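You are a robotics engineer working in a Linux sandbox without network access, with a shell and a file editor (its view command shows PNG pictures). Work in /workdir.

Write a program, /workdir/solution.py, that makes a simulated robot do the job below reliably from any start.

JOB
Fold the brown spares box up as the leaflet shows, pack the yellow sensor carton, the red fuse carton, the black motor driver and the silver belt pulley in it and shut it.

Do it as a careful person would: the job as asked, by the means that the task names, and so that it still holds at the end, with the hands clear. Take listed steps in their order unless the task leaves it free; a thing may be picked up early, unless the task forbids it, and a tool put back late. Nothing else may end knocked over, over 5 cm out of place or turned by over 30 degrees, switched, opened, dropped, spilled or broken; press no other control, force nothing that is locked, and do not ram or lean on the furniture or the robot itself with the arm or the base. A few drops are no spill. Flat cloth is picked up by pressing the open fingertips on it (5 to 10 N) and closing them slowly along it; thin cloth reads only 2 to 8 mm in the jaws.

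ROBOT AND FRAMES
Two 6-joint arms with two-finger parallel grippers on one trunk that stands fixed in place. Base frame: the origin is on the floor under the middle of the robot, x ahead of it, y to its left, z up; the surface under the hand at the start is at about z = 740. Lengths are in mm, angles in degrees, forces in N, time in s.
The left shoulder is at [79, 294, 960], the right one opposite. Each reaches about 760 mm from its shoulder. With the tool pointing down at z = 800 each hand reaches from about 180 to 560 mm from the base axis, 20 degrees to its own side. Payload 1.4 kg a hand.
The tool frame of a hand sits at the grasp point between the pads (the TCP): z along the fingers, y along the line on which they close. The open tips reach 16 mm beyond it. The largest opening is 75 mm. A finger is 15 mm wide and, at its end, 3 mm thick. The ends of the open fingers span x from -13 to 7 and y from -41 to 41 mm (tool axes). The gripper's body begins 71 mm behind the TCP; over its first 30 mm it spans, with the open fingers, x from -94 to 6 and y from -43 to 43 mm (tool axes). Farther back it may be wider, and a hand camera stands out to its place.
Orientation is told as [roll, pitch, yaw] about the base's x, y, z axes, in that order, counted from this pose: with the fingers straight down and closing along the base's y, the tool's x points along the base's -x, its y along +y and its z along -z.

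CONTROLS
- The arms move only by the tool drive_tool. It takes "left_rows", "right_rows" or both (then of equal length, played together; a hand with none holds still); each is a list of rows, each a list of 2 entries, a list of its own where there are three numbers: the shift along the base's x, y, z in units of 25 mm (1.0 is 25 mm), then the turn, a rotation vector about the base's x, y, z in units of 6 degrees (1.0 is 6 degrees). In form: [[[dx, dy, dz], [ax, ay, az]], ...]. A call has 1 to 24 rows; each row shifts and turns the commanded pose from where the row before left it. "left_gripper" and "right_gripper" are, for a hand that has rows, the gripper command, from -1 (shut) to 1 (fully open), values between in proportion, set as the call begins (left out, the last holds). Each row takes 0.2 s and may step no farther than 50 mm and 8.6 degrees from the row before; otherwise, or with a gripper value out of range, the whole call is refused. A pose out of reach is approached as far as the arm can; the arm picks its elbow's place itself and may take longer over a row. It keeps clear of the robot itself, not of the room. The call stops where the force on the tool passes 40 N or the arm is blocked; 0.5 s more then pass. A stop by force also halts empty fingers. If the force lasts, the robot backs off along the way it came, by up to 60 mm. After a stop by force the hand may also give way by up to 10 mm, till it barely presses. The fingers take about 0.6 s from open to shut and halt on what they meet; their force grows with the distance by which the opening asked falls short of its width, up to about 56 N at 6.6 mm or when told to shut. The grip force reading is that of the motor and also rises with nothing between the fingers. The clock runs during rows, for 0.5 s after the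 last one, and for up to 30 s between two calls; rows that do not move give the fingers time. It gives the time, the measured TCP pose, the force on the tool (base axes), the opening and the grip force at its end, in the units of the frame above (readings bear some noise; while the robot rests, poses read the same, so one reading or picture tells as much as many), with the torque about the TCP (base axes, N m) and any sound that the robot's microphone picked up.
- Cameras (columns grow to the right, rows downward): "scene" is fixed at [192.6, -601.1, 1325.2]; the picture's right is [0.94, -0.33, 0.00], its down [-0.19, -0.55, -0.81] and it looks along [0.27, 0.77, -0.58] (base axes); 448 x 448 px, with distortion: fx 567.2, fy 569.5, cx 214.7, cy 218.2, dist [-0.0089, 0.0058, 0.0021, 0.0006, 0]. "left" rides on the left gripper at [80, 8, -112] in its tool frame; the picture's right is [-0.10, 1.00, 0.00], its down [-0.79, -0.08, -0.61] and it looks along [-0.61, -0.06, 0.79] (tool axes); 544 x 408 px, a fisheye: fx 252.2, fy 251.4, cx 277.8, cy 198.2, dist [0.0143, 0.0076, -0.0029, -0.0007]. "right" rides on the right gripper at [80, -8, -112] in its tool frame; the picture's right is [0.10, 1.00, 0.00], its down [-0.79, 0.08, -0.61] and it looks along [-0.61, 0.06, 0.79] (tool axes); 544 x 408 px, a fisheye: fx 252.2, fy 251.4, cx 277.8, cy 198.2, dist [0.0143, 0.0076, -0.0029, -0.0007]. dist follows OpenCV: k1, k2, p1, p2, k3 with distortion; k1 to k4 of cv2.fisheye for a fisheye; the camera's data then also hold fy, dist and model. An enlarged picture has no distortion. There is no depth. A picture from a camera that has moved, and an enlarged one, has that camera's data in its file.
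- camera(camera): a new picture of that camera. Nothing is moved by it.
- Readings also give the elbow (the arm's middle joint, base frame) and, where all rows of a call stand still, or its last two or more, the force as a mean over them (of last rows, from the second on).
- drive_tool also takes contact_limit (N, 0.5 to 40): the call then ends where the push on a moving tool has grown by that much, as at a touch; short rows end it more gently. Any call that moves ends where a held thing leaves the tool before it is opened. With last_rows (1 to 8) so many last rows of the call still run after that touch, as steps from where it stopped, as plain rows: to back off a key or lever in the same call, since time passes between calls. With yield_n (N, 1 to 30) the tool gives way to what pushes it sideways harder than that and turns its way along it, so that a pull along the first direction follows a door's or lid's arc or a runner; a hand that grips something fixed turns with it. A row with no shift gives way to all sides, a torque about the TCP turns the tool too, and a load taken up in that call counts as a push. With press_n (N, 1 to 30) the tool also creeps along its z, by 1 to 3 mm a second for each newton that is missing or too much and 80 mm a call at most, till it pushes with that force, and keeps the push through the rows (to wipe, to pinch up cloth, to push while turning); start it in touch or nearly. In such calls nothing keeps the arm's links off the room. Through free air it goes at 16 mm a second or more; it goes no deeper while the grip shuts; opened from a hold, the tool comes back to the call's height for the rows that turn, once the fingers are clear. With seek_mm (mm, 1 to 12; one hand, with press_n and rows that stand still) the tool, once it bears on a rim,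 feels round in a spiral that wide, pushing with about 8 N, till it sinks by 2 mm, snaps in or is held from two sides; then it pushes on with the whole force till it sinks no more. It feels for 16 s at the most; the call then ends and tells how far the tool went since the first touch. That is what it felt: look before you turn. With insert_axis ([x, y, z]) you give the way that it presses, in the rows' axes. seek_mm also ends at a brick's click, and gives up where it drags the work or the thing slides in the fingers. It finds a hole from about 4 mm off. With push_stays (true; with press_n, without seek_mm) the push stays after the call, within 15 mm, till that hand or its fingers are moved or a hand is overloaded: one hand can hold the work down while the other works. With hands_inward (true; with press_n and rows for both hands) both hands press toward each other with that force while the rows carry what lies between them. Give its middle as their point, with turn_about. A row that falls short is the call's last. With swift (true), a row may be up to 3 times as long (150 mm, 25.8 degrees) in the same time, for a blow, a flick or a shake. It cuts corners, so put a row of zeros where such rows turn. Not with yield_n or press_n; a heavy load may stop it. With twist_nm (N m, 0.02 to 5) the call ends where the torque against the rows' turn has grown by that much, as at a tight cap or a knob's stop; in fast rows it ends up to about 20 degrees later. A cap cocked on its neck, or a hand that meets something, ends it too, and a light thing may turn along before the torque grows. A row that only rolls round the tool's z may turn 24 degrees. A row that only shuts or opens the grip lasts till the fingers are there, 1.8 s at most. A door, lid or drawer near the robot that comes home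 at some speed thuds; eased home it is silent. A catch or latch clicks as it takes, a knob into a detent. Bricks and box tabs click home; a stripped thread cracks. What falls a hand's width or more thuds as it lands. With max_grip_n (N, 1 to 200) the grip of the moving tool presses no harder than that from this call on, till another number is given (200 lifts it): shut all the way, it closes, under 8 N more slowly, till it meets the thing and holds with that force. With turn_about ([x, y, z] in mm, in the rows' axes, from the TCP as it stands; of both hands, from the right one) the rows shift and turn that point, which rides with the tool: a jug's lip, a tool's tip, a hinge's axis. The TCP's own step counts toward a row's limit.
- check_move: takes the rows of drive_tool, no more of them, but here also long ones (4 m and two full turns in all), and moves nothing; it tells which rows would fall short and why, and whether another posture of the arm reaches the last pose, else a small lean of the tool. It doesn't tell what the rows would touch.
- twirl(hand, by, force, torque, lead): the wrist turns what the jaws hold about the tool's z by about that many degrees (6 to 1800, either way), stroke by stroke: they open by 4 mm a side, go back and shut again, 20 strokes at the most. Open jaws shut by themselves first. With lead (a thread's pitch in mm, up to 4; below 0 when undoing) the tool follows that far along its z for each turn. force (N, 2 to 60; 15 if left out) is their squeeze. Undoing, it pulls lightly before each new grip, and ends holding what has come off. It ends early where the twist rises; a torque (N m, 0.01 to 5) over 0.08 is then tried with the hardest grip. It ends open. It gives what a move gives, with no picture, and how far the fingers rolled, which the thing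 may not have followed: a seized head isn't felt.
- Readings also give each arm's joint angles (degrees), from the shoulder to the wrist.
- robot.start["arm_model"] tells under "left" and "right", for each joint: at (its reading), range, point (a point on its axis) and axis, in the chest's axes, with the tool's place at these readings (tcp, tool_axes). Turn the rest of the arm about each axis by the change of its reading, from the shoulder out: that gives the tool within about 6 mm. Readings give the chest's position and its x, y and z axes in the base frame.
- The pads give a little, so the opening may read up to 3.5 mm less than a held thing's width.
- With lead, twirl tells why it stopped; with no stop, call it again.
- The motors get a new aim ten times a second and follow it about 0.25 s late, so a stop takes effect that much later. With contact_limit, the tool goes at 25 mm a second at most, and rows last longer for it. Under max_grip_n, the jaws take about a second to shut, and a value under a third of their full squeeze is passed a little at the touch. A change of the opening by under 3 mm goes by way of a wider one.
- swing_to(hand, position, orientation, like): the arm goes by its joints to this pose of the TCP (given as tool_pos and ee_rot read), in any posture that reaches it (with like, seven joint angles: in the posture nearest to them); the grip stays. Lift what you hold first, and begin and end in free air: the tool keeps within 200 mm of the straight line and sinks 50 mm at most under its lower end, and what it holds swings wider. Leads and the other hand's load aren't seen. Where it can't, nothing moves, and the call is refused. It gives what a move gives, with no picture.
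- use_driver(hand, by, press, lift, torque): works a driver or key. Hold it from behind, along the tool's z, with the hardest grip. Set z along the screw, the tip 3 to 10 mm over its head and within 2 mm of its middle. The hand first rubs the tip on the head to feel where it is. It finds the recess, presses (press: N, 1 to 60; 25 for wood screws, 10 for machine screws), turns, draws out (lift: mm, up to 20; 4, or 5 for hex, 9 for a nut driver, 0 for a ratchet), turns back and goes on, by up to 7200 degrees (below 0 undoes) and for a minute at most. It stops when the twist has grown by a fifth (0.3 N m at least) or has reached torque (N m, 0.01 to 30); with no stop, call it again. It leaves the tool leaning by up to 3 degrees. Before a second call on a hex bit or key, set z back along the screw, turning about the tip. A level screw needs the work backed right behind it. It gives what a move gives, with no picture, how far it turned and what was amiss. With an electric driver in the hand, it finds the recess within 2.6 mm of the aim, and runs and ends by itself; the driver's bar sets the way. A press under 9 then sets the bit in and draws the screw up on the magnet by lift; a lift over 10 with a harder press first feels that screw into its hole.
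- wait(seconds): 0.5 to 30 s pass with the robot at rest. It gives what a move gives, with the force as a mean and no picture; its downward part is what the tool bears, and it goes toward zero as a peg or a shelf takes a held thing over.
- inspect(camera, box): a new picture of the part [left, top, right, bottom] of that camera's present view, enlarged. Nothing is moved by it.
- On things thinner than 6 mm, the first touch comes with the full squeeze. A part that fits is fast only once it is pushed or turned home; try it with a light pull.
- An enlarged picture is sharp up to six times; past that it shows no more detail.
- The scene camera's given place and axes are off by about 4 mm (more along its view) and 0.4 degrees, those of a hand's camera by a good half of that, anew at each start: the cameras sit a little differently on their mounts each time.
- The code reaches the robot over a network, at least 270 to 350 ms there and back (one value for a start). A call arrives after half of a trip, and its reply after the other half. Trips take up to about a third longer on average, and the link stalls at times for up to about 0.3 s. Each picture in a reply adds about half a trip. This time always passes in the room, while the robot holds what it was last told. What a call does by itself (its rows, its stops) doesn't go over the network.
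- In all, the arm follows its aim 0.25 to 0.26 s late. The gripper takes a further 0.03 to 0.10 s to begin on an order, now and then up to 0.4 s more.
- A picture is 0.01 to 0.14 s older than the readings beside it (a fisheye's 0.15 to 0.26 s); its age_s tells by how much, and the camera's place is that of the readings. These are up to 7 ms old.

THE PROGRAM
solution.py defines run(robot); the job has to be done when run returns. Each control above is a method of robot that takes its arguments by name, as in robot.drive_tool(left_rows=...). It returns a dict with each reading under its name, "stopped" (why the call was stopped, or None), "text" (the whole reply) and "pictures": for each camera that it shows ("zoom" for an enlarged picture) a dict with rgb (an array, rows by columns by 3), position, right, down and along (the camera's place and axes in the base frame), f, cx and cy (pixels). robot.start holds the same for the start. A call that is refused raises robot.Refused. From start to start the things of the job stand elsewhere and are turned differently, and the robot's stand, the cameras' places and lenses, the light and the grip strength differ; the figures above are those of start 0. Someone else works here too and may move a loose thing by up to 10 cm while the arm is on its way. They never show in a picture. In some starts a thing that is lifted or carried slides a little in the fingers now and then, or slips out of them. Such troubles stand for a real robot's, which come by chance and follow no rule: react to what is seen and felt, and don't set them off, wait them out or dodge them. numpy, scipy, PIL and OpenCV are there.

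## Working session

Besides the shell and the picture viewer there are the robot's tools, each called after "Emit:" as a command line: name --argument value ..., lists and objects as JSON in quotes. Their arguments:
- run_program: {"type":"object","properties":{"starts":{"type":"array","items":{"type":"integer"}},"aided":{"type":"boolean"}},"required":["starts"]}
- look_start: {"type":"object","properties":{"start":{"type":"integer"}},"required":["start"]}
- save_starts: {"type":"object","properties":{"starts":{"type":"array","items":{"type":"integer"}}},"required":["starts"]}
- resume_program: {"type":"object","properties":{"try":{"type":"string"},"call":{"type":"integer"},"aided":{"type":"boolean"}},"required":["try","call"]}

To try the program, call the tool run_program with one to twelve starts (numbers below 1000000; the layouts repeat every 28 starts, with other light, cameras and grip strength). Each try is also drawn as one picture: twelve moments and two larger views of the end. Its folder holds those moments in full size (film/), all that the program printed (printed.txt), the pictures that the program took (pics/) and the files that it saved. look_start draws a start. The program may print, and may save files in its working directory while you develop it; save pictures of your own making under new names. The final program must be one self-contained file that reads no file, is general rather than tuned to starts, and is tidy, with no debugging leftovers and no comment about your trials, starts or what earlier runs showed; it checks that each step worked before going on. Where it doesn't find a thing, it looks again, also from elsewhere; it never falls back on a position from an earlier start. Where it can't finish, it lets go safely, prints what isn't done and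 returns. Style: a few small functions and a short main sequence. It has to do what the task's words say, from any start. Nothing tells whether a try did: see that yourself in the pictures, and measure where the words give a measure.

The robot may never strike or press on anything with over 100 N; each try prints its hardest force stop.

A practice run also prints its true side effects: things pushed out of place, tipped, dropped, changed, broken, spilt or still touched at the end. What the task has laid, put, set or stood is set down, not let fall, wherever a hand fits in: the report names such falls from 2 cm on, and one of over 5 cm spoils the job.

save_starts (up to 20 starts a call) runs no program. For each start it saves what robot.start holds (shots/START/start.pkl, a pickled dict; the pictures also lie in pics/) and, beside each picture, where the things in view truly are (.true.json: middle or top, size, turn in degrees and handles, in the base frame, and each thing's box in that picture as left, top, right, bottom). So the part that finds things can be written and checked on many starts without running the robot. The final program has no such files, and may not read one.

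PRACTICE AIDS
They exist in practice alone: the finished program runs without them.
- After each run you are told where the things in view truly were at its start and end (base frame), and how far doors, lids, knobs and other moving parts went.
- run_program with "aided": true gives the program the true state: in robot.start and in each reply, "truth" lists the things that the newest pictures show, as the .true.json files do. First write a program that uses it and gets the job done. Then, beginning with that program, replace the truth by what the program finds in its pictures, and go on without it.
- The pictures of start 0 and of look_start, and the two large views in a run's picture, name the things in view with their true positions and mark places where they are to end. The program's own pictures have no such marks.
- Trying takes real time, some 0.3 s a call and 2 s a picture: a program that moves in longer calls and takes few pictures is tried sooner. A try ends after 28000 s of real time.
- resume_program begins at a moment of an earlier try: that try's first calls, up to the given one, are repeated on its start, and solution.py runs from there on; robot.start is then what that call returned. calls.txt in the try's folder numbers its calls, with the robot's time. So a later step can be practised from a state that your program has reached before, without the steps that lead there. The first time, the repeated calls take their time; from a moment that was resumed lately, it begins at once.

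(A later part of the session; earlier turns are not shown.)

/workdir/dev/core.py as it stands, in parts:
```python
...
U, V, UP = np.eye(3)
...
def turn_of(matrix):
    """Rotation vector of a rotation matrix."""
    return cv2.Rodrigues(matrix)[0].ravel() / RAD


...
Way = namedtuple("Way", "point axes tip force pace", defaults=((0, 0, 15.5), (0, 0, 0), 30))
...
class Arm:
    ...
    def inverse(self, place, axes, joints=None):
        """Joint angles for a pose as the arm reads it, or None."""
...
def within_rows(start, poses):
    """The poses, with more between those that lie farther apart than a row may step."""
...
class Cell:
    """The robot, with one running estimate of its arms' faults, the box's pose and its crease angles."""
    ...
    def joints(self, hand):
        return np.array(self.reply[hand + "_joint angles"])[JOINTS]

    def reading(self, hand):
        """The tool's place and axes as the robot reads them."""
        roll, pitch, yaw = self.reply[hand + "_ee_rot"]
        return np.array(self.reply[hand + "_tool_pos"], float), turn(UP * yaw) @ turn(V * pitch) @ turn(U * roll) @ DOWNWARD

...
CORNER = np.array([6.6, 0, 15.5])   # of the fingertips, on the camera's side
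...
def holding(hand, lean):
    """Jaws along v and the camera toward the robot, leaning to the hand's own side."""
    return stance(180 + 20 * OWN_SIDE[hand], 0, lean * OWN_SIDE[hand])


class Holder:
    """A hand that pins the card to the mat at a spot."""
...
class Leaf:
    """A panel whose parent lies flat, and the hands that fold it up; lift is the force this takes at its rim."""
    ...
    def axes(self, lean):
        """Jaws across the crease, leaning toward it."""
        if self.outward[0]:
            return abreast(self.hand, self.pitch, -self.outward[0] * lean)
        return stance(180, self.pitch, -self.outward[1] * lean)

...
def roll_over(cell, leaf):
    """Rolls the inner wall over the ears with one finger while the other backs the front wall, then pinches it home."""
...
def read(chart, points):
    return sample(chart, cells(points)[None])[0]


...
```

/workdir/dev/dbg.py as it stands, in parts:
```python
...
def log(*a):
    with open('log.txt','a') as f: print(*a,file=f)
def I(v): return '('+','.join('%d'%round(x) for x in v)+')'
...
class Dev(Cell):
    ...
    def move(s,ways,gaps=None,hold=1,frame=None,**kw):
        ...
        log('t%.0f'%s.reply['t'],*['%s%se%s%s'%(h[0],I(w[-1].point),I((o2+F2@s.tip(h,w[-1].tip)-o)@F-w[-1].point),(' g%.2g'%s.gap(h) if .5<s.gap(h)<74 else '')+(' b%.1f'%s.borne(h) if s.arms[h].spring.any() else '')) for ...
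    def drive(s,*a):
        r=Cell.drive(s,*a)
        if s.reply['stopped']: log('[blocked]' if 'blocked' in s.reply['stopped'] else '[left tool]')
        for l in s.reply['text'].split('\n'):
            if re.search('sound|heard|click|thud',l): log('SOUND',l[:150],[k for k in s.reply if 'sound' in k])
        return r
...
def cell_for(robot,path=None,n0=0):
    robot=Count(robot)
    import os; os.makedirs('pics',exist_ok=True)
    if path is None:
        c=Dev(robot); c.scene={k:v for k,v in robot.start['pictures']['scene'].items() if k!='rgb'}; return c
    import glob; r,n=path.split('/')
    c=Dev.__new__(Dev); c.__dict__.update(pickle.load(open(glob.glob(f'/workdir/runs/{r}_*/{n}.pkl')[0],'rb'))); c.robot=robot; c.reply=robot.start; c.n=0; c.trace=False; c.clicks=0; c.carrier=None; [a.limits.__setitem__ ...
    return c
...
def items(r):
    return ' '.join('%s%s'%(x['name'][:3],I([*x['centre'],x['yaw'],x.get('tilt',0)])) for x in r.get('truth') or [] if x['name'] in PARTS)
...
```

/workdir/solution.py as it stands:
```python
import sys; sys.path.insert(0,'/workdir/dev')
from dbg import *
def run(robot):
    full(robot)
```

```bash
cd /workdir; ./lg 082_start28 4 4 | sed -E 's/t[0-9]+\|/|/g; s/ b0\.[89]//g; s/t[0-9]+ //g' | cut -c1-5200; ls runs | tr '\n' ' '
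```

```text
/workdir/runs/082_start28
STEP 4 front wall rolled over|l(0,155,115)e(1,-1,1) r(0,-155,115)e(0,-2,-1)| L52 l 162 (405,50,3) NBE=102| L53 r 177 (404,50,3)| W red(543,274,0)|l(0,199,75)e(1,0,1) r(-4,-38,75)e(-2,-1,-3)| L54 r 205 (401,52,3) FFE=90|r(-4,-38,3)e(-1,0,2) (413,50,741,3,0) FS=80| L55 l 128 (411,53,3) FBE=99||l(0,199,0)e(-1,-1,-2)|l(0,182,-2)e(-2,2,0) r(-4,-38,3)e(-7,-1,0) (416,51,741,4,0)|l(0,158,66)e(6,-32,-3) b0.1|l(0,199,75)e(1,0,-3) r(-4,-38,3)e(-5,-1,2)| L56 l 148 (416,54,5)||l(0,199,0)e(-2,0,-2) b0.7|l(0,182,-2)e(-4,2,0) r(-4,-38,3)e(-10,0,0) (419,53,741,5,0)|l(0,158,66)e(8,-37,0) b0.0|l(0,199,75)e(2,1,0) r(-4,-38,3)e(-7,0,2)| L57 l 150 (418,55,5)||l(0,199,0)e(-2,0,-2) b0.7|l(0,182,-2)e(-4,1,0) r(-4,-38,3)e(-10,-1,0) (421,53,741,5,0)|l(0,158,67)e(7,-31,-1) b0.0|l(0,199,75)e(2,1,0) r(-4,-38,3)e(-8,-1,2)| L58 l 151 (420,55,6)||l(0,199,0)e(-3,0,-2) b0.7|l(0,182,-2)e(-6,1,0) r(-4,-38,3)e(-9,-2,1) (423,53,741,6,0)|l(0,158,66)e(5,-36,-1) b0.0|l(0,199,75)e(1,1,-1) r(-4,-38,3)e(-8,-1,2)| L59 l 153 (422,56,7)||l(0,199,0)e(-4,-1,-2) b0.7|l(0,182,-2)e(-6,1,0) r(-4,-38,3)e(-10,-2,1) (425,54,741,7,0)|l(0,158,66)e(5,-33,0) b0.0|l(0,199,75)e(-1,0,0) r(-4,-38,3)e(-9,-1,2)| L60 l 156 (424,57,7)||l(0,199,0)e(-4,0,-2) b0.7|l(0,182,-2)e(-5,1,0) r(-4,-38,3)e(-11,-1,1)|l(0,158,66)e(7,-38,1) b0.0 (427,54,741,7,0)|l(0,199,75)e(2,0,0) r(-4,-38,3)e(-9,-1,2)| L61 l 154 (426,56,8)|PRINT Trouble: the front wall does not come up|l(402,253,91)e(-1,0,0) r(422,4,13)e(0,2,3)|(427,52,741,8,0)|l(402,253,121)e(-1,0,-1) g14|r(422,4,114)e(-2,1,-2) g14|l(300,280,130)e(0,0,2) g14|r(300,-280,130)e(2,0,1) g14|| L62 l 290 (423,52,8)| L63 r 319 (426,54,8)|l(0,155,115)e(3,-2,2) r(0,-155,115)e(0,2,2)| L64 l 173 (425,55,8)| L65 r 199 (426,53,8)| W red(540,278,1)|r(588,-222,80)e(5,-1,3) l(300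,280,130)e(0,0,1)| L66 r 92 (431,54,9)| W sil(514,-296,-10) bla(592,-226,-1)|TROUBLE the right hand cannot reach [ 588. -226. 827.] []|PRINT Trouble: the right hand cannot reach [ 588. -226. 827.]|l(298,280,146)e(0,0,0) r(588,-224,85)e(-2,0,-4)||l(298,280,176)e(0,-1,1)|TROUBLE the right hand cannot reach [ 588. -224. 833.] []|l(300,280,130)e(1,-1,-1)|r(300,-280,130)e(2,-1,2)|| L67 l 287 (423,52,9)| L68 r 321 (426,53,8)|l(0,155,115)e(2,-2,3) r(0,-155,115)e(1,0,3)| L69 l 173 (425,53,8)| L70 r 203 (426,52,8)| W|l(403,211,3)e(-2,-1,-3) b0.7 r(467,-235,3)e(0,-1,-2)|l(396,210,3)e(-7,0,-2) r(396,-240,3)e(-2,1,0) (397,50,742,2,0)|l(396,210,75)e(-1,-3,-2) r(396,-240,75)e(4,2,-1)|l(0,155,115)e(-1,-2,-1) r(0,-155,115)e(0,2,2)| L71 l 175 (397,52,2)| L72 r 203 (396,51,3)| W|l(0,199,75)e(-1,1,-1) r(-4,-38,75)e(-1,-1,-3)| L73 r 220 (394,53,3)|r(-4,-38,3)e(-1,1,1) (405,51,741,3,0) FBE=84 FS=84| L74 l 128 (402,53,3)||l(0,199,0)e(-2,1,-1)|l(0,182,-1)e(-3,1,0) r(-4,-38,3)e(-5,0,0) (407,52,741,3,0)|l(0,158,67)e(6,-33,-2) b0.0|l(0,199,75)e(1,1,0) r(-4,-38,3)e(-4,0,2)| L75 l 151 (405,53,4)||l(0,199,0)e(-2,1,-1) b0.7|l(0,182,-1)e(-3,1,0) r(-4,-38,3)e(-8,0,0)|l(0,158,67)e(9,-37,0) b0.0|l(0,199,75)e(1,0,1) r(-4,-38,3)e(-6,0,1)| L76 l 149 (406,53,5)|(409,52,741,4,0)|l(0,199,0)e(-3,0,-1)|l(0,182,-1)e(-4,1,0) r(-4,-38,3)e(-7,0,1)|l(0,158,67)e(-3,-4,-1) IW=11 WT=12 FW=29|l(0,199,75)e(3,0,-1) r(-4,-38,3)e(-6,0,1) IW=-0 WT=-0 FW=8| L77 l 139 (408,54,5) FW=8||l(0,199,0)e(-2,0,0) g40 FW=6|l(0,76,76)e(0,-2,7) g40 r(-4,-38,3)e(-7,-1,0) (411,52,741,5,0) IW=6 WT=12 FW=84 NS=87 NFE=89|l(0,199,75)e(1,-1,2) g40 r(-4,-38,3)e(-6,0,2) IW=1 WT=5 FW=40 NFE=84| L78 l 154 (408,51,6) FW=40 WT=6|l(0,175,54)e(-2,2,-1) g35|l(0,47,30)e(-4,-4,6) g36 b1.1 WT=44 IW=88 FW=88 NFE=89|[left tool]|[left tool]|l(0,66,21)e(-3,0,2)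 g24 b1.1 IW=110 FS=86|r(0,-155,115)e(1,-1,-5) (413,51,741,6,0)|l(0,67,12)e(-2,0,3) g30 (413,53,741,6,0) IW=107 WT=50 FFE=90|l(0,75,16)e(0,-7,0) g8.4 (412,45,743,4,1) IW=122 FW=91 WT=57 BW=1|l(0,73,16)e(-1,-3,-3) g8.9 b0.6 (410,47,742,4,0)|l(0,78,7)e(1,-13,4) g17 b1.0 (414,42,741,4,0) IW=119 WT=60|l(0,73,10)e(-3,1,-2) g9.9 (409,50,743,4,1)|l(0,67,12)e(-3,0,0) g30 (411,54,744,4,2) IW=109 WT=47|l(0,75,16)e(-1,-1,-4) g8.4 (411,50,746,4,3) IW=122 WT=57|l(0,73,16)e(-5,4,-10) g8.7 b-0.3 (407,54,743,5,1)|l(0,78,7)e(-1,-24,-4) g15 (416,32,741,4,0) IW=120 WT=60|l(0,73,10)e(0,-1,-2) g9.4 (413,48,744,4,2)|l(0,67,12)e(-2,1,-3) g30 (412,54,743,4,1) IW=110 WT=47|l(0,75,16)e(-1,-1,-4) g8.3 (411,51,746,4,3) IW=123 WT=56|l(0,73,16)e(-5,4,-9) g9 b-0.2 (408,54,743,5,1) IW=120 WT=59|l(0,78,7)e(-3,-15,-3) g17 (413,39,741,4,0)|[left tool]|l(0,73,10)e(0,-5,-4) g9.8 (414,44,743,5,1)|l(0,67,12)e(-3,5,-7) g30 (412,56,742,4,0) IW=110 WT=47|l(0,75,16)e(0,-3,-5) g8.6 (413,48,746,4,3) IW=122 WT=57|l(0,73,16)e(-3,5,-12) g8.9 b-0.6 (410,53,742,5,0) IW=120 WT=59|l(0,78,7)e(-1,-11,-4) g18 (416,42,741,4,0)|l(0,73,10)e(0,0,-5) g11 (414,49,742,4,1)|l(0,100,115)e(7,4,-4) g44 (364,123,820,-52,21) FW=88 IW=110 WT=43 FS=88 BW=5| L79 l 157 (320,102,39) FW=121 WT=90 IW=90 NFE=87|l(0,77,89)e(69,-57,15) g8.8 (331,113,817,-46,21) FW=90 IW=121 WT=58 NS=89 BW=1|l(0,77,54)e(83,-57,-1) g8.8 b0.2 (333,116,766,-46,19) BW=19|l(0,100,115)e(60,-48,24) g10 (309,127,856,-40,22) NBE=100| zoom|KEEP k4 call 358|
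002_start1 003_start9 004_start9 005_start0 006_start9 007_start9 008_start8 009_start8 010_start8 011_start8 012_start8 013_start8 014_start8 015_start8 016_start8 017_start8 018_start8 019_start8 020_start8 021_start8 022_start8 023_start8 024_start8 025_start9 026_start9 027_start4 027_start9 028_start4 028_start9 029_start9 030_start9 031_start9 032_start8 033_start8 034_start10 035_start10 036_start10 037_start10 038_start10 039_start10 040_start10 041_start10 042_start10 043_start10 044_start10 045_start10 046_start10 047_start10 048_start10 049_start10 050_start10 051_start10 052_start10 053_start10 054_start10 055_start10 056_start10 057_start10 058_start10 059_start10 060_start10 061_start10 062_start10 063_start10 064_start10 065_start10 066_start10 067_start10 068_start10 069_start10 070_start10 071_start10 072_start10 073_start10 074_start10 075_start10 076_start10 077_start10 078_start10 079_start10 080_start28 080_start29 080_start30 080_start31 080_start32 080_start33 080_start34 080_start35 080_start39 080_start40 080_start41 081_start10 082_start28 082_start29 
```

```bash
cd /workdir; ./lg 082_start29 5 7 | sed -E 's/t[0-9]+\|/|/g; s/ b0\.[89]//g; s/t[0-9]+ //g; s/ g40//g' | cut -c1-9000; grep KEEP runs/068_start10/log.txt; cat dev/coll.py; cat tmp/t7.py | head -30
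```

```text
/workdir/runs/082_start29
STEP 5 near wing up|l(0,155,115)e(3,0,2) r(0,-155,115)e(1,2,-3)| L59 l 205 (402,66,2) WT=94 IW=93 FS=89 FFE=90 NS=90 NFE=90| L60 r 221 (402,67,2)| W|r(-139,-205,75)e(5,1,1) l(52,-168,75)e(-4,3,3)| L61 l 155 (399,63,2)|l(52,-168,3)e(0,1,1)| L62 r 239 (403,64,2)|FBE=88|r(-139,-205,0)e(-6,-4,-3) b0.4|[blocked]|r(-122,-205,-3)e(1,-2,1) l(52,-168,3)e(1,-1,2) (412,63,742,3,0)|r(-113,-205,25)e(92,14,15) b-0.0|r(-139,-205,75)e(6,1,1) l(52,-168,3)e(-2,0,0)| L63 r 259 (401,65,4)||r(-139,-205,0)e(-4,-5,-4) b0.4|[blocked]|r(-122,-205,-4)e(-4,-5,0) b1.0 l(52,-168,3)e(-1,-3,3)|r(-113,-205,24)e(100,13,18) b-0.0 (405,59,742,7,0)|r(-139,-205,75)e(3,-2,0) l(52,-168,3)e(-3,-2,2)| L64 r 240 (395,60,7)||r(-139,-205,0)e(-2,-3,-3) b0.4|r(-122,-205,-3)e(-2,-2,0) l(52,-168,3)e(-4,-2,1)|r(-113,-205,24)e(78,9,6) b0.0 (407,58,742,8,0) NG=6|r(-139,-205,75)e(4,0,0) l(52,-168,3)e(0,-2,1)| L65 r 254 (397,60,9) NG=5||r(-139,-225,0)e(-4,0,-3) b0.6|[blocked]|r(-77,-225,29)e(38,-3,11) b-0.0 l(52,-168,3)e(-1,-2,3) (406,56,742,11,0) NG=10|r(-139,-225,75)e(-4,-3,-1) l(52,-168,3)e(-1,0,0)| L66 r 122 (396,56,11) NG=11||r(-139,-205,0)e(-9,1,-3) b0.4|r(-122,-205,-3)e(-5,-2,-1) b1.0 l(52,-168,3)e(-4,0,1)|r(-113,-205,25)e(10,-2,4) (408,56,742,11,0) NG=63|r(-139,-205,75)e(-4,1,1) l(52,-168,3)e(-4,1,0) NG=31| L67 r 244 (396,58,11) NG=29||[blocked]|[blocked]|r(-77,-225,29)e(-7,-3,-6) b1.1 l(52,-168,3)e(-1,-2,3) (406,54,742,13,0) NG=78|r(-74,-225,29)e(-9,-3,-6) b1.1|r(-73,-225,29)e(-4,-4,-5) b1.0 NG=90|r(-67,-225,26)e(0,-3,-5) NG=114|r(-58,-225,20)e(0,-2,-2) NG=133|[blocked]|r(-49,-225,5)e(3,-1,-3) l(52,-168,3)e(-1,-1,2) NG=172|r(-66,-225,26)e(1,-1,-3) NG=112|r(-139,-225,75)e(-2,-2,-3) l(52,-168,3)e(-1,0,0) NG=103| L68 r 151 (394,54,13) NG=114|l(52,-168,75)e(1,5,-7)| zoom|KEEP k5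 call 344|STEP 6 far wing up|l(0,155,115)e(-3,4,-6) r(0,-155,115)e(-3,-1,2)| L69 l 200 (395,57,13)| L70 r 145 (395,57,12)| W bla(592,-94,101) yel(472,321,3)|l(387,91,3)e(0,1,-3) r(458,-226,3)e(-4,-3,-6) b0.6|l(388,125,3)e(0,-2,-3) r(388,-200,3)e(-6,-2,-4) (398,81,741,3,0)|l(388,125,75)e(-2,3,-9) r(388,-200,75)e(0,0,-5)|l(0,155,115)e(-2,3,-5) r(0,-155,115)e(1,1,0)| L71 l 164 (388,83,2)| L72 r 176 (388,84,2)| W red(572,247,125) yel(475,320,3)|r(139,-205,75)e(0,-3,-3) l(-40,-182,75)e(-6,3,-6)| L73 l 280 (385,80,3)|l(-40,-182,3)e(-8,-2,-2)| L74 r 176 (385,80,4)||r(139,-205,0)e(-5,1,-5) b0.7|r(122,-205,-5)e(5,4,2) b1.0 l(-40,-182,3)e(-10,-1,1)|r(113,-205,23)e(4,5,1) FG=38|r(139,-205,75)e(-4,0,-7) l(-40,-182,3)e(-9,-1,0) FG=16| L75 r 154 (388,77,3) FG=16||r(139,-225,0)e(-2,0,-6) b0.6|r(77,-225,30)e(-1,0,-1) l(-40,-182,3)e(-10,2,0) FG=103|r(65,-225,26)e(-7,0,-3) b0.7 FG=135|r(49,-225,5)e(-38,-5,-7) g39 b0.7 l(-40,-182,3)e(-11,1,0) FG=84|r(66,-225,26)e(3,2,-3)|r(139,-225,75)e(-1,0,-2) l(-40,-182,3)e(-10,0,0) FG=73| L76 r 196 (388,79,4) FG=63||r(77,-225,29)e(-18,1,-5) b0.5 l(-40,-182,3)e(-11,0,0) FG=131|r(49,-225,5)e(-37,-2,-6) b0.7 l(-40,-182,3)e(-11,1,-1) FG=84|r(66,-225,26)e(1,3,-2)|r(139,-225,75)e(-2,4,-2) l(-40,-182,3)e(-11,1,-1) FG=74| L77 r 200 (387,79,4) FG=78||r(77,-225,29)e(-14,-1,-6) b0.5 l(-40,-182,3)e(-11,1,0) FG=126|r(49,-225,5)e(-35,-4,-7) b0.7 l(-40,-182,3)e(-10,0,0) FG=85|r(66,-225,26)e(5,1,3)|r(139,-225,75)e(-2,0,-2) l(-40,-182,3)e(-10,0,1) FG=76| L78 r 209 (387,79,3)||r(77,-225,29)e(-12,-4,-6) b0.6 l(-40,-182,3)e(-11,1,0) FG=124|r(58,-225,20)e(-7,-3,-7) b0.6 FG=156|r(49,-225,5)e(-15,-2,-2) l(-40,-182,3)e(-9,-1,1) FG=172|r(66,-225,26)e(6,0,3) FG=104|r(139,-225,75)e(-1,0,-3) l(-40,-182,3)e(-10,-1,1) FG=102| L79 r 189 (387,79,3) FG=102|l(-40,-182,75)e(-1,-1,-5)| zoom|KEEP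 k6 call 396|STEP 7 flap up|l(0,155,115)e(0,1,-4) r(0,-155,115)e(0,1,-1)| L80 l 193 (389,81,3)| L81 r 197 (388,81,3)| W bla(592,-96,100) sil(585,-18,10)|r(0,-328,75)e(3,-1,0) l(-10,-175,75)e(-3,2,-2)| L82 l 277 (385,79,3)|l(-10,-175,3)e(-4,0,0)| L83 r 175 (387,81,3)||r(0,-328,0)e(-2,-1,-3) b0.6|r(0,-311,-3)e(-2,0,1) l(-10,-175,3)e(-5,-2,-1)|r(0,-303,24)e(-1,-3,-1) F=32|r(0,-328,75)e(3,-1,-2) l(-10,-175,3)e(-6,0,-2) F=12| L84 r 170 (388,82,3) F=13||r(0,-328,0)e(-1,-2,-3) b0.6|r(0,-268,28)e(-1,10,4) b0.5 l(-10,-175,3)e(-5,-2,0) F=110|r(0,-252,20)e(0,11,2) b0.5 F=140|r(0,-242,5)e(0,11,0) l(-10,-175,3)e(-5,-2,-1) F=172|r(0,-258,25)e(2,1,0) F=118|r(0,-328,75)e(0,3,-1) l(-10,-175,3)e(-5,-2,0) F=102| L85 r 186 (384,86,4) F=110|l(-10,-175,75)e(0,0,-7)| zoom|KEEP k7 call 420|
KEEP sides call 62
KEEP ears call 117
KEEP wall call 141
KEEP front call 153
import pickle,numpy as np
from core import *
_st=pickle.load(open('/workdir/shots/9/start.pkl','rb')); ARMS={h:Arm(h,_st) for h in HANDS}
def links(h,p,R):
    a=ARMS[h]; q=a.inverse(p,R)
    if q is None: return None
    p,R,Jm,pt=a.forward(q); ax=Jm[3:].T
    def fr(o,x,y): x=unit(x-y*(x@y)); return o,np.stack([x,y,np.cross(x,y)],1)
    c=p+R@[-44,0,-166.6]; z=R[:,2]; out=unit(np.cross(ax[3],-z)); 
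    return [(p,R*[1,1 if h=='left' else -1,1]),fr(c,np.cross(ax[3],unit(pt[3]-c-ax[3]*((pt[3]-c)@ax[3]))),ax[3]),fr(pt[3],pt[3]-pt[2],ax[3]),fr(pt[2],pt[2]-pt[1],ax[3])]
def centres(F,L,S): return np.array([F[l][0]+F[l][1]@s[:3] for l,s in zip(L,S)])
try: L_,S_=pickle.load(open('/workdir/dev/spheres.pkl','rb'))
except Exception: pass
def clearance(a,b):
    A,B=centres(links('left',*a),L_,S_),centres(links('right',*b),L_,S_)
    d=np.linalg.norm(A[:,None]-B,axis=-1)-S_[:,3][:,None]-S_[:,3]; k=np.unravel_index(d.argmin(),d.shape)
    return d.min(),k
G=np.array([(6,43,-71,0),(6,-43,-71,0),(-94,43,-71,0),(-94,-43,-71,0),(6,43,-101,0),(6,-43,-101,0),(-94,43,-101,0),(-94,-43,-101,0),(-44,0,-130,30),(-44,0,-160,30),(85,8,-120,18),(0,0,10,7),(-20,0,-30,15)],float)
def plate(a):
    A=a[0]+G[:,:3]@a[1].T
    return (np.hypot(np.maximum(A[:,0]-155,0),np.maximum(A[:,2]-880,0))+np.minimum(A[:,0]-155,0)*(A[:,2]<880)-G[:,3]).min()
class Dry(Cell):
    """runs the actions without a robot and notes the least clearances"""
    def __init__(s,pose):
        class R: start=_st
        Cell.__init__(s,R); s.state[POSE]=pose; s.notes=[]; s.gaps=dict.fromkeys(HANDS,75)
        for h,y in (('left',200),('right',-140)):
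            a=s.arms[h]; a.command=np.array([330,y,880.]),abreast(h,10); a.joints=a.inverse(*a.command); a.goal=*a.command,np.zeros(3)
    def look(s,h,creases=(),leeway=0):
        for n in creases: s.expect(n,(-38 if len(creases)>1 else 25 if s.angle(n)<0 and ('near' in n) else 72) if n.endswith(" ear") else 45 if "wall" in n else 90)
        class V: agreeing=100
        return V
    def gap(s,h): return s.gaps[h]
    def pause(s,*a): pass
    dwell=0
    def zoom(s,*a): pass
    def keep(s,*a): pass
    def snap(s,*a): pass
    def tip(s,h,tip=(0,0,15.5)):
        p,R,_=s.arms[h].goal; o,F=box_frame(s.state); return (p+R@tip-o)@F
    def miss(s,h,w): return np.zeros(3)
    clicks=0
    def move(s,ways,gaps=None,hold=1,frame=None,**kw):
        frame=frame or box_frame(s.state); P={}; sl=99
        for h in HANDS:
            a=s.arms[h]; p,R=a.command; P[h]=[(p,R)]
            P[h]+=within_rows(a.command,a.commands(ways.get(h,[]),*frame,s.state[FAULTS[h]])); a.command=P[h][-1]
            if len(P[h])>1: sl=min([sl]+[a.slack(a.inverse(*x)) for x in P[h][1::3]])
        n=max(map(len,P.values())); c=[]
        for i in list(range(1,n,2))+[n-1]:
            x=[P[h][min(i,len(P[h])-1)] for h in HANDS]; k=clearance(*x); c.append((k[0],min(map(plate,x)),*k[1]))
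        g=[s.arms[h].goal[:2] for h in HANDS]; c=np.array(c)
        k=clearance(*g); k=(k[0],*k[1]) if k[0]<c[:,0].min() else c[c[:,0].argmin(),[0,2,3]]; s.notes.append((k[0],c[:,1].min(),sl,n,k[1],k[2]))
POSES=[(350,70,0),(325,70,0),(395,50,0),(340,50,-10),(340,90,10),(330,130,30)]
def dry(name,f,poses=POSES[:1]+POSES[2:]):
    out=[]
    for p in poses:
        c=Dry(p)
        try: f(c); N=np.array(c.notes); out.append('%3.0f@%d(%d,%d) %3.0f@%d %2.0f'%(N[:,0].min(),N[:,0].argmin(),*N[N[:,0].argmin(),4:],N[:,1].min(),N[:,1].argmin(),N[:,2].min()))
        except Trouble as e: out.append('REACH@%d %s'%(len(c.notes),str(e).split()[1]))
    print('%-22s'%name,' | '.join(out))
import sys; sys.path.insert(0,'dev')
from coll import *
def all_(c):
    for n in NAMES:
        if n not in('floor','back wall','lid'): c.expect(n,90)
    lift_lid(c); c.move({"right": [Way((0, -260, 200), abreast("right", 10))]}); c.expect('back wall',28); c.expect('lid',3); c.expect('flap',60); bring_lid_over(c); c.expect('back wall',90); c.expect('lid',64); tuck_flap(c); press_lid(c)
for x in (355,375,395): dry('lid%d'%x,all_,[(x,y,0) for y in (0,40,70,100)])
def ears(c):
    for n in('far side','near side'): c.expect(n,92)
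    turn_ears_in(c,'back')
for x in (385,396,408): dry('bear%d'%x,ears,[(x,y,0) for y in (10,50,80,100)])
```

```bash
cd /workdir; ls runs/082_start29 | head -30; grep -n -i "block" runs/082_start29/calls.txt | cut -c1-260 | head -20; sed -n '292,300p' runs/082_start29/calls.txt | cut -c1-250; grep -rhi "blocked" runs/0*/log.txt | grep -v '^\[blocked' | cut -c1-200 | sort | uniq -c | sort -rn | head -12
```

```text
calls.txt
film
film.png
k0.pkl
k1.pkl
k10.pkl
k11.pkl
k12.pkl
k13.pkl
k2.pkl
k3.pkl
k4.pkl
k5.pkl
k6.pkl
k7.pkl
k8.pkl
k9.pkl
log.txt
pics
printed.txt
s.pkl
solution.py
292 702.3 s camera
293 707.0 s drive_tool
294 707.3 s camera
295 710.6 s drive_tool
296 710.9 s camera
297 712.4 s drive_tool
298 715.5 s drive_tool
299 718.7 s drive_tool
300 720.1 s drive_tool
      1 TROUBLE stopped in row 6 (right hand): the arm was blocked (hand on something outside); the commanded pose is now the measured one []
      1 TROUBLE stopped in row 6 (left hand): the arm was blocked (hand on something outside); the commanded pose is now the measured one []
      1 TROUBLE stopped in row 24 (left hand): the arm was blocked (hand on something outside); the commanded pose is now the measured one []
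      1 TROUBLE stopped in row 13 (right hand): the arm was blocked (hand on something outside); the commanded pose is now the measured one []
      1 T p -5 9.5 stopped in row 6 (right hand): the arm was blocked
      1 T p -5 7 stopped in row 6 (right hand): the arm was blocked
      1 T p -16 9.5 stopped in row 6 (right hand): the arm was blocked
      1 T p -10 9.5 stopped in row 6 (right hand): the arm was blocked
      1 T p -10 7 stopped in row 6 (right hand): the arm was blocked
      1 T n 3 9.5 stopped in row 6 (right hand): the arm was blocked
      1 T n -4 9.5 stopped in row 6 (right hand): the arm was blocked
      1 T n -11 9.5 stopped in row 6 (right hand): the arm was blocked
```

```bash
cd /workdir; ls runs/082_start29/pics | sed -E 's/[0-9]+//' | sort | uniq -c; awk '{print $4}' runs/082_start29/calls.txt | sort | uniq -c; ./lg 082_start29 8 13 | sed -E 's/t[0-9]+\|/|/g; s/ b0\.[89]//g; s/t[0-9]+ //g; s/ g40//g' | cut -c1-7000; ./sm 082
```

```text
     53 _left.json
     53 _left.png
     54 _right.json
     54 _right.png
      1 _scene.json
      1 _scene.png
     14 _zoom.json
     14 _zoom.png
    105 fit.jpg
    105 camera
    378 drive_tool
     14 inspect
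      8 swing_to
     20 wait
/workdir/runs/082_start29
STEP 8 yellow sensor carton packed|l(0,155,115)e(1,3,-4) r(0,-155,115)e(0,0,4)| L86 l 180 (390,82,3)| L87 r 197 (387,82,3)| W|l(474,322,80)e(-3,3,-2) r(300,-280,130)e(3,1,0)| L88 l 102 (384,81,3)| W yel(472,318,1)|l(472,318,8)e(1,2,1) g59 b1.0|l(472,318,8)e(1,0,1) g31 b1.2|l(472,318,26)e(-3,0,-11) g31 yel(481,319,754,-179,1)|l(405,109,80)e(-3,1,-7) g31 yel(414,110,816,-178,1)| L89 l 165 (385,81,3) F=105 FBE=90|l(407,109,7)e(-1,-2,4) g31 b1.2 yel(418,108,753,-177,1)|l(407,109,8)e(-1,3,3) g41 b1.9 (399,79,741,3,0)|l(407,109,80)e(2,0,-5) g42|l(25,0,115)e(-1,-2,1)| L90 l 281 (385,78,3)| W yel(406,106,0)| zoom|KEEP k8 call 436|STEP 9 red fuse carton packed|l(571,248,80)e(-2,4,1) r(300,-280,130)e(1,-1,-1)| L91 l 318 (386,80,3)| W red(568,248,125)|l(568,248,8)e(-1,2,2) g64 b1.1|l(568,248,8)e(-3,1,1) g36 b1.3|l(568,248,26)e(-7,2,-13) g35 red(574,246,751,125,1)|l(423,57,80)e(-3,-3,-9) g35 red(437,54,810,-177,3)| L92 l 185 (385,80,3)|l(422,57,7)e(-2,-2,6) g35 b1.3 red(436,54,754,-177,2)|l(422,57,8)e(-2,-3,2) g45 b1.6 red(437,54,753,-177,0)|l(422,57,80)e(-3,0,-7) g46|l(25,0,115)e(-1,3,-1)| L93 l 280 (385,80,3)| W red(424,53,4)| zoom|KEEP k9 call 449|STEP 10 black motor driver packed|r(591,-96,80)e(5,1,11) l(300,280,130)e(2,1,0)| L94 r 102 (388,86,4)| W bla(594,-90,99)|r(594,-90,80)e(0,1,6) l(300,280,130)e(1,1,-1)| L95 r 187 (388,81,3)| W sil(588,-22,-9) bla(594,-98,100)|r(594,-98,8)e(-1,0,6) g70 b1.2|r(594,-98,8)e(-3,0,3) g44 b1.4 bla(605,-100,749,-80,0)|r(594,-98,26)e(-5,-1,-10) g43 bla(602,-101,750,-79,1)|r(356,54,80)e(-4,-2,-7) g43 bla(366,48,807,-176,13)| L96 r 343 (386,83,4)|r(355,56,7)e(1,2,15) g43 b1.7 bla(371,55,757,-177,14)|r(355,56,8)e(0,-2,2) g54 b1.3 NBE=92 bla(371,56,752,-177,0)|r(355,56,80)e(2,0,-4) g53|TROUBLE the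 right hand cannot reach [409. 85. 870.] []|PRINT Trouble: the right hand cannot reach [409. 85. 870.]|l(298,281,144)e(0,0,0) r(352,55,83)e(-1,-2,-1) g53||l(298,281,174)e(-1,0,1)|r(352,55,115)e(0,-2,-2) g67|l(300,280,130)e(-1,0,-1)|r(300,-280,130)e(1,-2,4) g67|| L97 l 382 (386,80,4)| L98 r 329 (387,83,3)| zoom|KEEP k10 call 474|STEP 11 silver belt pulley packed|r(588,-22,80)e(1,4,14) l(300,280,130)e(5,-1,5)| L99 r 0 (387,83,3)| W sil(580,-13,-16)|r(580,-13,8)e(-7,-1,-1) g67|r(580,-13,8)e(-7,2,-2) g34 b0.7 sil(603,-16,750,31,0)|r(580,-13,26)e(-2,3,-7) g34 sil(605,-14,760,31,0)|r(341,107,80)e(0,6,-3) g34 sil(366,112,815,36,7)| L100 r 269 (388,83,3)|r(342,107,7)e(-3,5,7) g33 b1.2 yel(425,107,753,-177,0) sil(371,111,763,43,41)|r(342,107,8)e(-5,1,3) g43 b1.4 (398,82,741,2,0) yel(424,109,753,-179,0) red(435,56,753,-178,0) bla(369,57,752,-176,0) sil(371,112,763,46,41)|r(342,107,80)e(-2,1,-3) g43|TROUBLE the right hand cannot reach [393. 90. 860.] []|PRINT Trouble: the right hand cannot reach [393. 90. 860.]|l(301,280,150)e(3,-1,2) r(334,107,83)e(-2,1,0) g43||l(301,280,180)e(4,-2,6)|r(334,107,114)e(-1,0,-3) g57|l(300,280,130)e(5,-2,6)|r(300,-280,130)e(2,0,2) g57|| L101 l 390 (384,82,2)| L102 r 341 (386,84,2)| zoom|KEEP k11 call 496|STEP 12 parts checked| zoom|KEEP k12 call 497|STEP 13 lid shut|l(0,73,28)e(7,-3,2) g44 r(0,-272,19)e(2,0,3) g64 b-2277.9|l(0,73,28)e(8,-3,3) g8.6 b1.2 F=86|r(0,-137,200)e(3,2,9) g2.1 b0.3 l(0,73,28)e(8,-2,3) g8.7 b1.1 (397,81,744,2,2) WT=82 F=34 L=9 yel(424,109,755,-179,2) red(434,56,757,-178,2) bla(369,57,756,-176,2) sil(371,112,765,47,40)|r(0,-233,130)e(2,-2,4) g2.1 l(0,73,28)e(7,-3,2) g8.6 (397,81,742,2,1) F=62 L=2 yel(424,107,754,-179,1) red(434,54,754,-178,1) bla(368,56,754,-177,1) sil(370,110,763,46,40)|r(0,-233,185)e(0,0,2) g60 l(0,130,115)e(4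,-4,2) g59 bla(368,56,752,-177,0)|r(0,-260,200)e(1,0,3)| L103 r 331 (388,81,1) BW=25 F=53|r(0,-283,66)e(1,-2,0) l(0,78,42)e(7,-1,3)|r(0,-45,108)e(-2,2,7) b1.6 l(0,78,42)e(7,-1,2) b0.3 L=24 BW=90|r(0,-30,101)e(-1,3,4) b0.7 l(0,78,42)e(7,-1,2) L=39|r(0,-26,97)e(-2,3,3) b0.7 l(0,78,42)e(8,-1,1) L=44|r(0,-15,81)e(-2,4,6) L=58 FBE=92|r(0,-15,81)e(-2,4,5) b1.3 l(0,125,95)e(7,-1,1)| L104 l 207 (385,83,1) BW=90 L=60 F=61|l(0,65,112)e(7,-3,6) b3.5|l(0,55,88)e(6,-7,7) b0.6 r(0,-15,81)e(2,5,3) b0.6 (397,84,741,2,0) F=129 L=61 yel(424,111,753,-179,0) red(434,58,753,-178,0) bla(368,59,752,-177,0) sil(370,114,763,46,40)|l(0,62,50)e(7,-6,11) b0.6 r(0,-4,61)e(3,6,10) (398,88,741,1,0) F=126 L=76 BW=88 FBE=90 yel(425,115,753,-180,0) red(435,61,753,-179,0) bla(369,64,752,-177,0) sil(372,119,763,46,39)|l(0,95,75)e(3,0,2) r(0,-3,59)e(3,8,9) b1.6 F=97 BW=90|l(0,48,54)e(5,1,-6) b0.6 r(0,-3,59)e(1,4,1) F=89 L=91 FBE=93 NBE=96|r(0,-155,115)e(0,-2,-1)|l(0,130,115)e(4,-2,3) BW=88 NBE=93 FBE=90|l(-20,40,110)e(2,-1,3)| L105 l 299 (383,88,1) L=90 F=90 FG=90 NG=90| zoom|KEEP k13 call 524|l(0,155,115)e(4,-2,1) r(0,-155,115)e(4,2,3)|
082_start28: [0 t8] [1 t220] [2 t275] TROUBLE stopped in row 20 (right hand): the force on the tool passed its limit at 40 N (the readings are from after the stop); the; PRINT Trouble: stopped in row 20 (right hand): the force on the tool passed its limit at 40 N (the readings are from after the sto; [3 t422] [4 t545] PRINT Trouble: the front wall does not come up; TROUBLE the right hand cannot reach [ 588. -226.  827.] []; PRINT Trouble: the right hand cannot reach [ 588. -226.  827.]; TROUBLE the right hand cannot reach [ 588. -224.  833.] []; [5 t841] [6 t956] [7 t1011] [8 t1066] [9 t1112] PRINT Trouble: the red fuse carton does not go into the box; PRINT Trouble: the red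 fuse carton does not come up; [10 t1260] TROUBLE the right hand cannot reach [ 588. -226.  827.] []; PRINT Trouble: the right hand cannot reach [ 588. -226.  827.]; TROUBLE the right hand cannot reach [ 588. -226.  827.] []; PRINT Trouble: the right hand cannot reach [ 588. -226.  827.]; TROUBLE the right hand cannot reach [ 588. -226.  827.] []; PRINT Trouble: the right hand cannot reach [ 588. -226.  827.]; TROUBLE the right hand cannot reach [ 588. -226.  827.] []; PRINT Trouble: the right hand cannot reach [ 588. -226.  827.]; GAVE UP the right hand cannot reach [ 588. -226.  827.]; t1333
082_start29: [0 t8] [1 t79] [2 t194] [3 t294] [4 t415] PRINT Trouble: the front wall's tabs do not hold; click; [5 t698] [6 t817] [7 t937] [8 t993] [9 t1026] [10 t1053] TROUBLE the right hand cannot reach [409.  85. 870.] []; PRINT Trouble: the right hand cannot reach [409.  85. 870.]; [11 t1110] TROUBLE the right hand cannot reach [393.  90. 860.] []; PRINT Trouble: the right hand cannot reach [393.  90. 860.]; [12 t1156] [13 t1156] t1245
```

```bash
cd /workdir; cp -r src bak/src_082; sed -n '/KEEP ears/,$p' runs/068_start10/log.txt | tr '\n' '|' | sed -E 's/t[0-9]+ //g; s/ b0\.[89]//g' | cut -c1-3000; echo; cat runs/068_start10/solution.py; for r in 069 070 071 072 073 074 075 076 077 078; do echo -n "$r: "; grep -c click runs/${r}_*/log.txt; done; cat runs/078_start10/solution.py
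```

```text
KEEP ears call 117|l(0,199,75)e(0,0,1) r(-4,-38,75)e(-1,-1,-2) | L17 r 222 (410,62,1)|r(-4,-38,3)e(1,-1,2) FBE=82 FS=92| L18 l 158 (412,63,1)|l(0,185,0)e(-5,2,-3) |l(0,182,-3)e(-6,1,0) r(-4,-38,3)e(-4,-1,-2) |l(0,167,53)e(5,-32,-2) b-0.0 |l(0,199,75)e(2,2,-1) r(-4,-38,3)e(-4,0,-1) | L19 l 150 (413,63,1)||l(0,76,77)e(0,-15,4) g40 b-0.0 r(-4,-38,3)e(-5,0,-2) |l(0,199,75)e(0,0,1) g40 r(-4,-38,3)e(-5,0,-2) | L20 l 150 (411,62,1)|l(0,185,0)e(-5,3,-3) |l(0,182,-3)e(-5,2,0) r(-4,-38,3)e(-3,0,-2) |l(0,167,53)e(-6,-5,-2) b0.7 (417,62,741,0,0) IW=14 WT=16 FBE=79 FW=17|l(0,199,75)e(2,2,-1) r(-4,-38,3)e(-4,0,-2) IW=-1 WT=2 FW=2| L21 l 147 (413,62,1) FW=3||l(0,76,77)e(-2,-6,4) g40 b0.5 r(-4,-38,3)e(-5,0,-2) IW=6 WT=10 FBE=76 FW=88 FFE=90 NFE=89|l(0,199,75)e(-2,-2,0) g40 r(-4,-38,3)e(-5,0,-2) IW=1 WT=4 FW=42 NFE=83| L22 l 155 (412,60,1) FW=41 WT=6|KEEP wall call 141|l(0,174,56)e(-4,1,-1) g35 |l(0,47,30)e(-9,-2,-4) g35 WT=90 FW=90 IW=51 NFE=92 NS=89|l(0,66,21)e(-9,0,-1) g24 b0.7 IW=59 WT=97 NFE=90|l(0,67,11)e(-7,-1,3) g29 b1.2 |l(0,75,12)e(-5,-3,4) g9 (419,61,742,0,0) IW=113 WT=67|l(0,73,14)e(-4,0,2) g8.2 b1.1 IW=116 WT=64|l(0,100,115)e(-1,0,-2) g40 IW=63 WT=54 FW=52 NFE=87|r(-4,-38,75)e(2,2,0) FBE=73|l(0,155,115)e(-2,0,-2) r(0,-155,115)e(-3,0,-2) |  snap |  zoom |KEEP front call 153|

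import sys; sys.path.insert(0,'/workdir/dev')
from dbg import *
def run(robot):
    c=cell_for(robot,'037/flat')
    raise_side(c,1); raise_side(c,-1); c.keep('sides')
    turn_ears_in(c,'front'); turn_ears_in(c,'back'); c.keep('ears')
    raise_front(c)
    stand_by(c); c.snap('left'); c.zoom(); c.keep('front')
069: 0
070: 1
071: 0
072: 0
073: 1
074: 1
075: 1
076: 1
077: 0
078: 0
import sys; sys.path.insert(0,'/workdir/dev')
from dbg import *
def run(robot):
    c=cell_for(robot,'076/slid')
    c.expect('near wing',10,8); c.expect('far wing',0,3); c.forget(POSE,[351,57,8],[8,8,3])
    c.look('left',leeway=10); c.look('right',['near wing','far wing'],leeway=5)
    place_card(c,np.array([395,65,0]),TRAY_SPOTS)
    holder=Holder('left',0,20,holding('left',25),12)
    c.move({'right':[waiting('right')],**holder.hover()},{'left':0}); c.move(holder.press())
    names=['far back ear','near back ear']
    c.look('right',names,leeway=5)
    for n in names: pinch_ear(c,n); c.look('right',[n]); c.zoom((0,-60,30),120)
    c.move(holder.release())
    raise_wing(c,-1); raise_wing(c,1); stand_by(c); c.look('right')
    place_card(c,np.array([345,60,0]),TRAY_SPOTS); c.keep('slid')
    lift_lid(c); c.move({'right':[Way((0,-260,200),abreast('right',10))]},{'right':75}); c.expect('lid',3,6); c.expect('flap',60,12); c.look('right',['back wall'],leeway=5); c.zoom((0,-100,60),220); c.keep('lifted')
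    bring_lid_over(c); c.snap('left'); c.zoom((0,0,60),160); c.keep('over')
    tuck_flap(c); c.snap('left'); c.keep('tucked')
    press_lid(c); c.snap('left'); c.zoom((0,0,40),160); c.pause(10); c.snap('left')
```

```bash
cd /workdir; python3 - <<'E'
import re
p='dev/dbg.py'; s=open(p).read()
s=s.replace("""    def drive(s,*a):
        r=Cell.drive(s,*a)
        if s.reply['stopped']: log('[blocked]' if 'blocked' in s.reply['stopped'] else '[left tool]')
""","""    def drive(s,paths,*a):
        ends={h:(within_rows(s.arms[h].command,p)[:24] or [s.arms[h].command])[-1] for h,p in paths.items()}
        try: r=Cell.drive(s,paths,*a)
        finally:
            st=s.reply['stopped'] or ''
            for h,e in ends.items():
                if s.arms[h].spring.any() or st:
                    p,R=s.reading(h); q=s.arms[h].inverse(*e,s.joints(h))
                    with open('stretch.txt','a') as f: print('t%.0f'%s.reply['t'],h[0],'%.0f %.1f'%(np.linalg.norm(e[0]-p),np.linalg.norm(turn_of(e[1]@R.T))),None if q is None else I(q-s.joints(h)),I(s.joints(h)),I(s.reply[h+'_force']),len(paths[h]),st[:60],file=f)
        if s.reply['stopped']: log('[blocked]' if 'blocked' in s.reply['stopped'] else '[left tool]')
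""")
s=s.replace("c.clicks=0; c.carrier=None;","c.clicks=0; c.carrier=None; [a.__dict__.setdefault('adrift',False) for a in c.arms.values()];")
s=s.replace("r,n=path.split('/')","r,n=path.split('/'); r=r if '_' in r else r+'_*'").replace("f'/workdir/runs/{r}_*/{n}.pkl'","f'/workdir/runs/{r}/{n}.pkl'")
open(p,'w').write(s)
E
cat > solution.py <<'E'
import sys; sys.path.insert(0,'/workdir/dev')
from dbg import *
def run(robot):
    c=cell_for(robot,'068/wall')
    holder = Holder("right", -4, -38, holding("right", 24), 18)
    leaf = Leaf("front wall", "left", holder, 105.3, 2.3, 15)
    def close(cell,leaf):
        for gap,z,lean in ((30,25,-7),(25,22,-4),(20,20,-1),(16,19,2),(12,18,4),(8,17,6)):
            cell.move({'left':[Way((0,78.2-gap/2,z),leaf.axes(lean),CORNER,-13*UP)]},{'left':gap},hold=0)
        cell.move({},{'left':0},hold=2)
        cell.move({'left':[Way((0,73,17),leaf.axes(4),CORNER)]},hold=0)
        cell.move({'left':[Way((0,73,17),leaf.axes(0),CORNER)]*2+[Way((0,73,80),leaf.axes(0),CORNER)]},{'left':40},hold=0)
    core.pinch_roll=close
    c.trace=2
    roll_over(c,leaf)
E
```

```text
(no output)
```

Emit:
resume_program --try "068_start10" --call 141 --aided true

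```text
start 10: the program ran to its end; ended at 392 s after 18 calls; force stops 0; side effects: spares box is still touched; spares box left back ear is still touched; picture: runs/083_start10/film.png
truly, at the start (base frame, mm): brown spares box middle [367.0, 24.0, 741.0], turned 157.0 degrees; yellow sensor carton middle [565.0, 170.0, 750.0], turned 21.0 degrees; brown spares box inside top [367.0, 22.0, 743.0], turned 157.0 degrees; red fuse carton middle [617.0, 71.0, 750.0], turned 158.0 degrees; black motor driver middle [631.0, -19.0, 749.0], turned -92.0 degrees; silver belt pulley middle [624.0, -140.0, 750.0], turned -59.0 degrees; yellow plug middle [303.0, -431.0, 746.0], turned -90.0 degrees; yellow plug middle [303.0, -471.0, 746.0], turned -90.0 degrees; yellow plug middle [303.0, -391.0, 746.0], turned -90.0 degrees; yellow plug middle [303.0, -511.0, 746.0], turned -90.0 degrees; brown spares box right front ear middle [307.0, 161.0, 741.0], turned to -0.0 degrees (shut 90.0, open 0.0); brown spares box right side middle [267.0, 67.0, 741.0], turned to -0.0 degrees (shut 90.0, open 0.0); yellow lead middle [460.0, -432.0, 743.0]; yellow lead middle [460.0, -472.0, 743.0]; brown spares box front wall middle [408.0, 118.0, 741.0], turned to -0.0 degrees (shut 90.0, open 0.0); brown spares box wall top middle [419.0, 144.0, 741.0], turned to -0.0 degrees (shut 90.0, open 0.0)
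truly, at the end (base frame, mm): brown spares box middle [420.0, 61.0, 741.0], turned -179.0 degrees; yellow sensor carton middle [582.0, 172.0, 750.0], turned 14.0 degrees; brown spares box inside top [420.0, 59.0, 743.0], turned -179.0 degrees; red fuse carton middle [617.0, 71.0, 750.0], turned 158.0 degrees; black motor driver middle [631.0, -19.0, 749.0], turned -92.0 degrees; silver belt pulley middle [624.0, -140.0, 750.0], turned -59.0 degrees; brown spares box wall top middle [419.0, 134.0, 793.0], turned to 77.4 degrees (shut 90.0, open 0.0); brown spares box right back ear middle [365.0, -16.0, 767.0], turned to 84.9 degrees (shut 90.0, open 0.0); brown spares box back wall middle [421.0, -42.0, 741.0], turned to 0.2 degrees (shut 90.0, open 0.0); brown spares box left back ear middle [476.0, -18.0, 766.0], turned to 76.7 degrees (shut 90.0, open 0.0); brown spares box inner wall middle [419.0, 130.0, 769.0], turned to 101.6 degrees (shut 90.0, open 0.0); brown spares box front wall middle [418.0, 137.0, 767.0], turned to 89.6 degrees (shut 90.0, open 0.0); brown spares box left front ear middle [473.0, 135.0, 766.0], turned to 89.6 degrees (shut 90.0, open 0.0); brown spares box right side middle [336.0, 59.0, 767.0], turned to 89.7 degrees (shut 90.0, open 0.0); brown spares box right front ear middle [364.0, 133.0, 767.0], turned to 89.6 degrees (shut 90.0, open 0.0); brown spares box left side middle [503.0, 62.0, 767.0], turned to 91.6 degrees (shut 90.0, open 0.0)
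truly, parts that move: brown spares box right front ear turns from 90 (shut) to 0 (open) degrees: -0 at the start, -0 to 93.8 on the way, 89.6 at the end; brown spares box right side turns from 90 (shut) to 0 (open) degrees: -0 at the start, -0 to 90.5 on the way, 89.7 at the end; brown spares box front wall turns from 90 (shut) to 0 (open) degrees: -0 at the start, -0 to 90.6 on the way, 89.6 at the end; brown spares box wall top turns from 90 (shut) to 0 (open) degrees: -0 at the start, -0 to 98.8 on the way, 77.4 at the end; brown spares box back wall turns from 90 (shut) to 0 (open) degrees: 0.1 at the start, 0.1 to 1.7 on the way, 0.2 at the end; brown spares box right back ear turns from 90 (shut) to 0 (open) degrees: 84.9 at the start, 84.9 to 84.9 on the way, 84.9 at the end; brown spares box left back ear turns from 90 (shut) to 0 (open) degrees: 77.9 at the start, 76.7 to 77.9 on the way, 76.7 at the end; brown spares box inner wall turns from 90 (shut) to 0 (open) degrees: 1.3 at the start, 1.3 to 103.5 on the way, 101.6 at the end
```

```bash
cd /workdir; cat $(ls -d runs/* | tail -1)/log.txt
```

```text
t366 l(0,174,56)e(-4,2,-1) g35 (419,62,741,1,0) FBE=78 WT=10 FW=40 yel(582,172,750,14,0) red(617,71,750,158,0) bla(631,-19,749,-92,0) sil(624,-140,750,-59,0)
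t369 l(0,107,80)e(-3,0,-4) g35 b1.0 FW=65 NFE=86
t371 l(0,63,84)e(-5,0,-3) g35 b0.8 IW=6 WT=19 FW=90 NFE=91
t372 l(0,47,69)e(-5,0,-2) g35 b0.7 WT=51 IW=12 NFE=93
t374 l(0,45,56)e(-5,-3,-1) g35 b0.9 WT=75
t375 l(0,44,38)e(-5,0,1) g35 b0.9 WT=99 IW=22 NS=90
t376 l(0,47,30)e(-5,-6,-2) g35 b0.9 IW=34
t377 l(0,63,25)e(-14,0,-19) g28 b0.5 IW=59 NFE=90
t378 l(0,66,22)e(-17,-5,-17) g26 b0.5 
t380 l(0,68,20)e(-16,-5,-14) g22 b0.5 IW=74 WT=89
t382 l(0,70,19)e(-17,-5,-13) g17 b0.5 IW=95 WT=74
[left tool]
t384 l(0,72,18)e(-19,-2,-18) g12 b0.4 IW=101 WT=78
t386 l(0,74,17)e(-20,-4,-17) g9.4 b0.4 
t387 
t389 l(0,73,17)e(-17,0,-11) g8.6 (420,61,744,1,2) IW=104
t390 l(0,73,17)e(-1,0,2) g40 (420,61,741,1,0)
t391 l(0,73,80)e(6,-5,3) g40 IW=102
```

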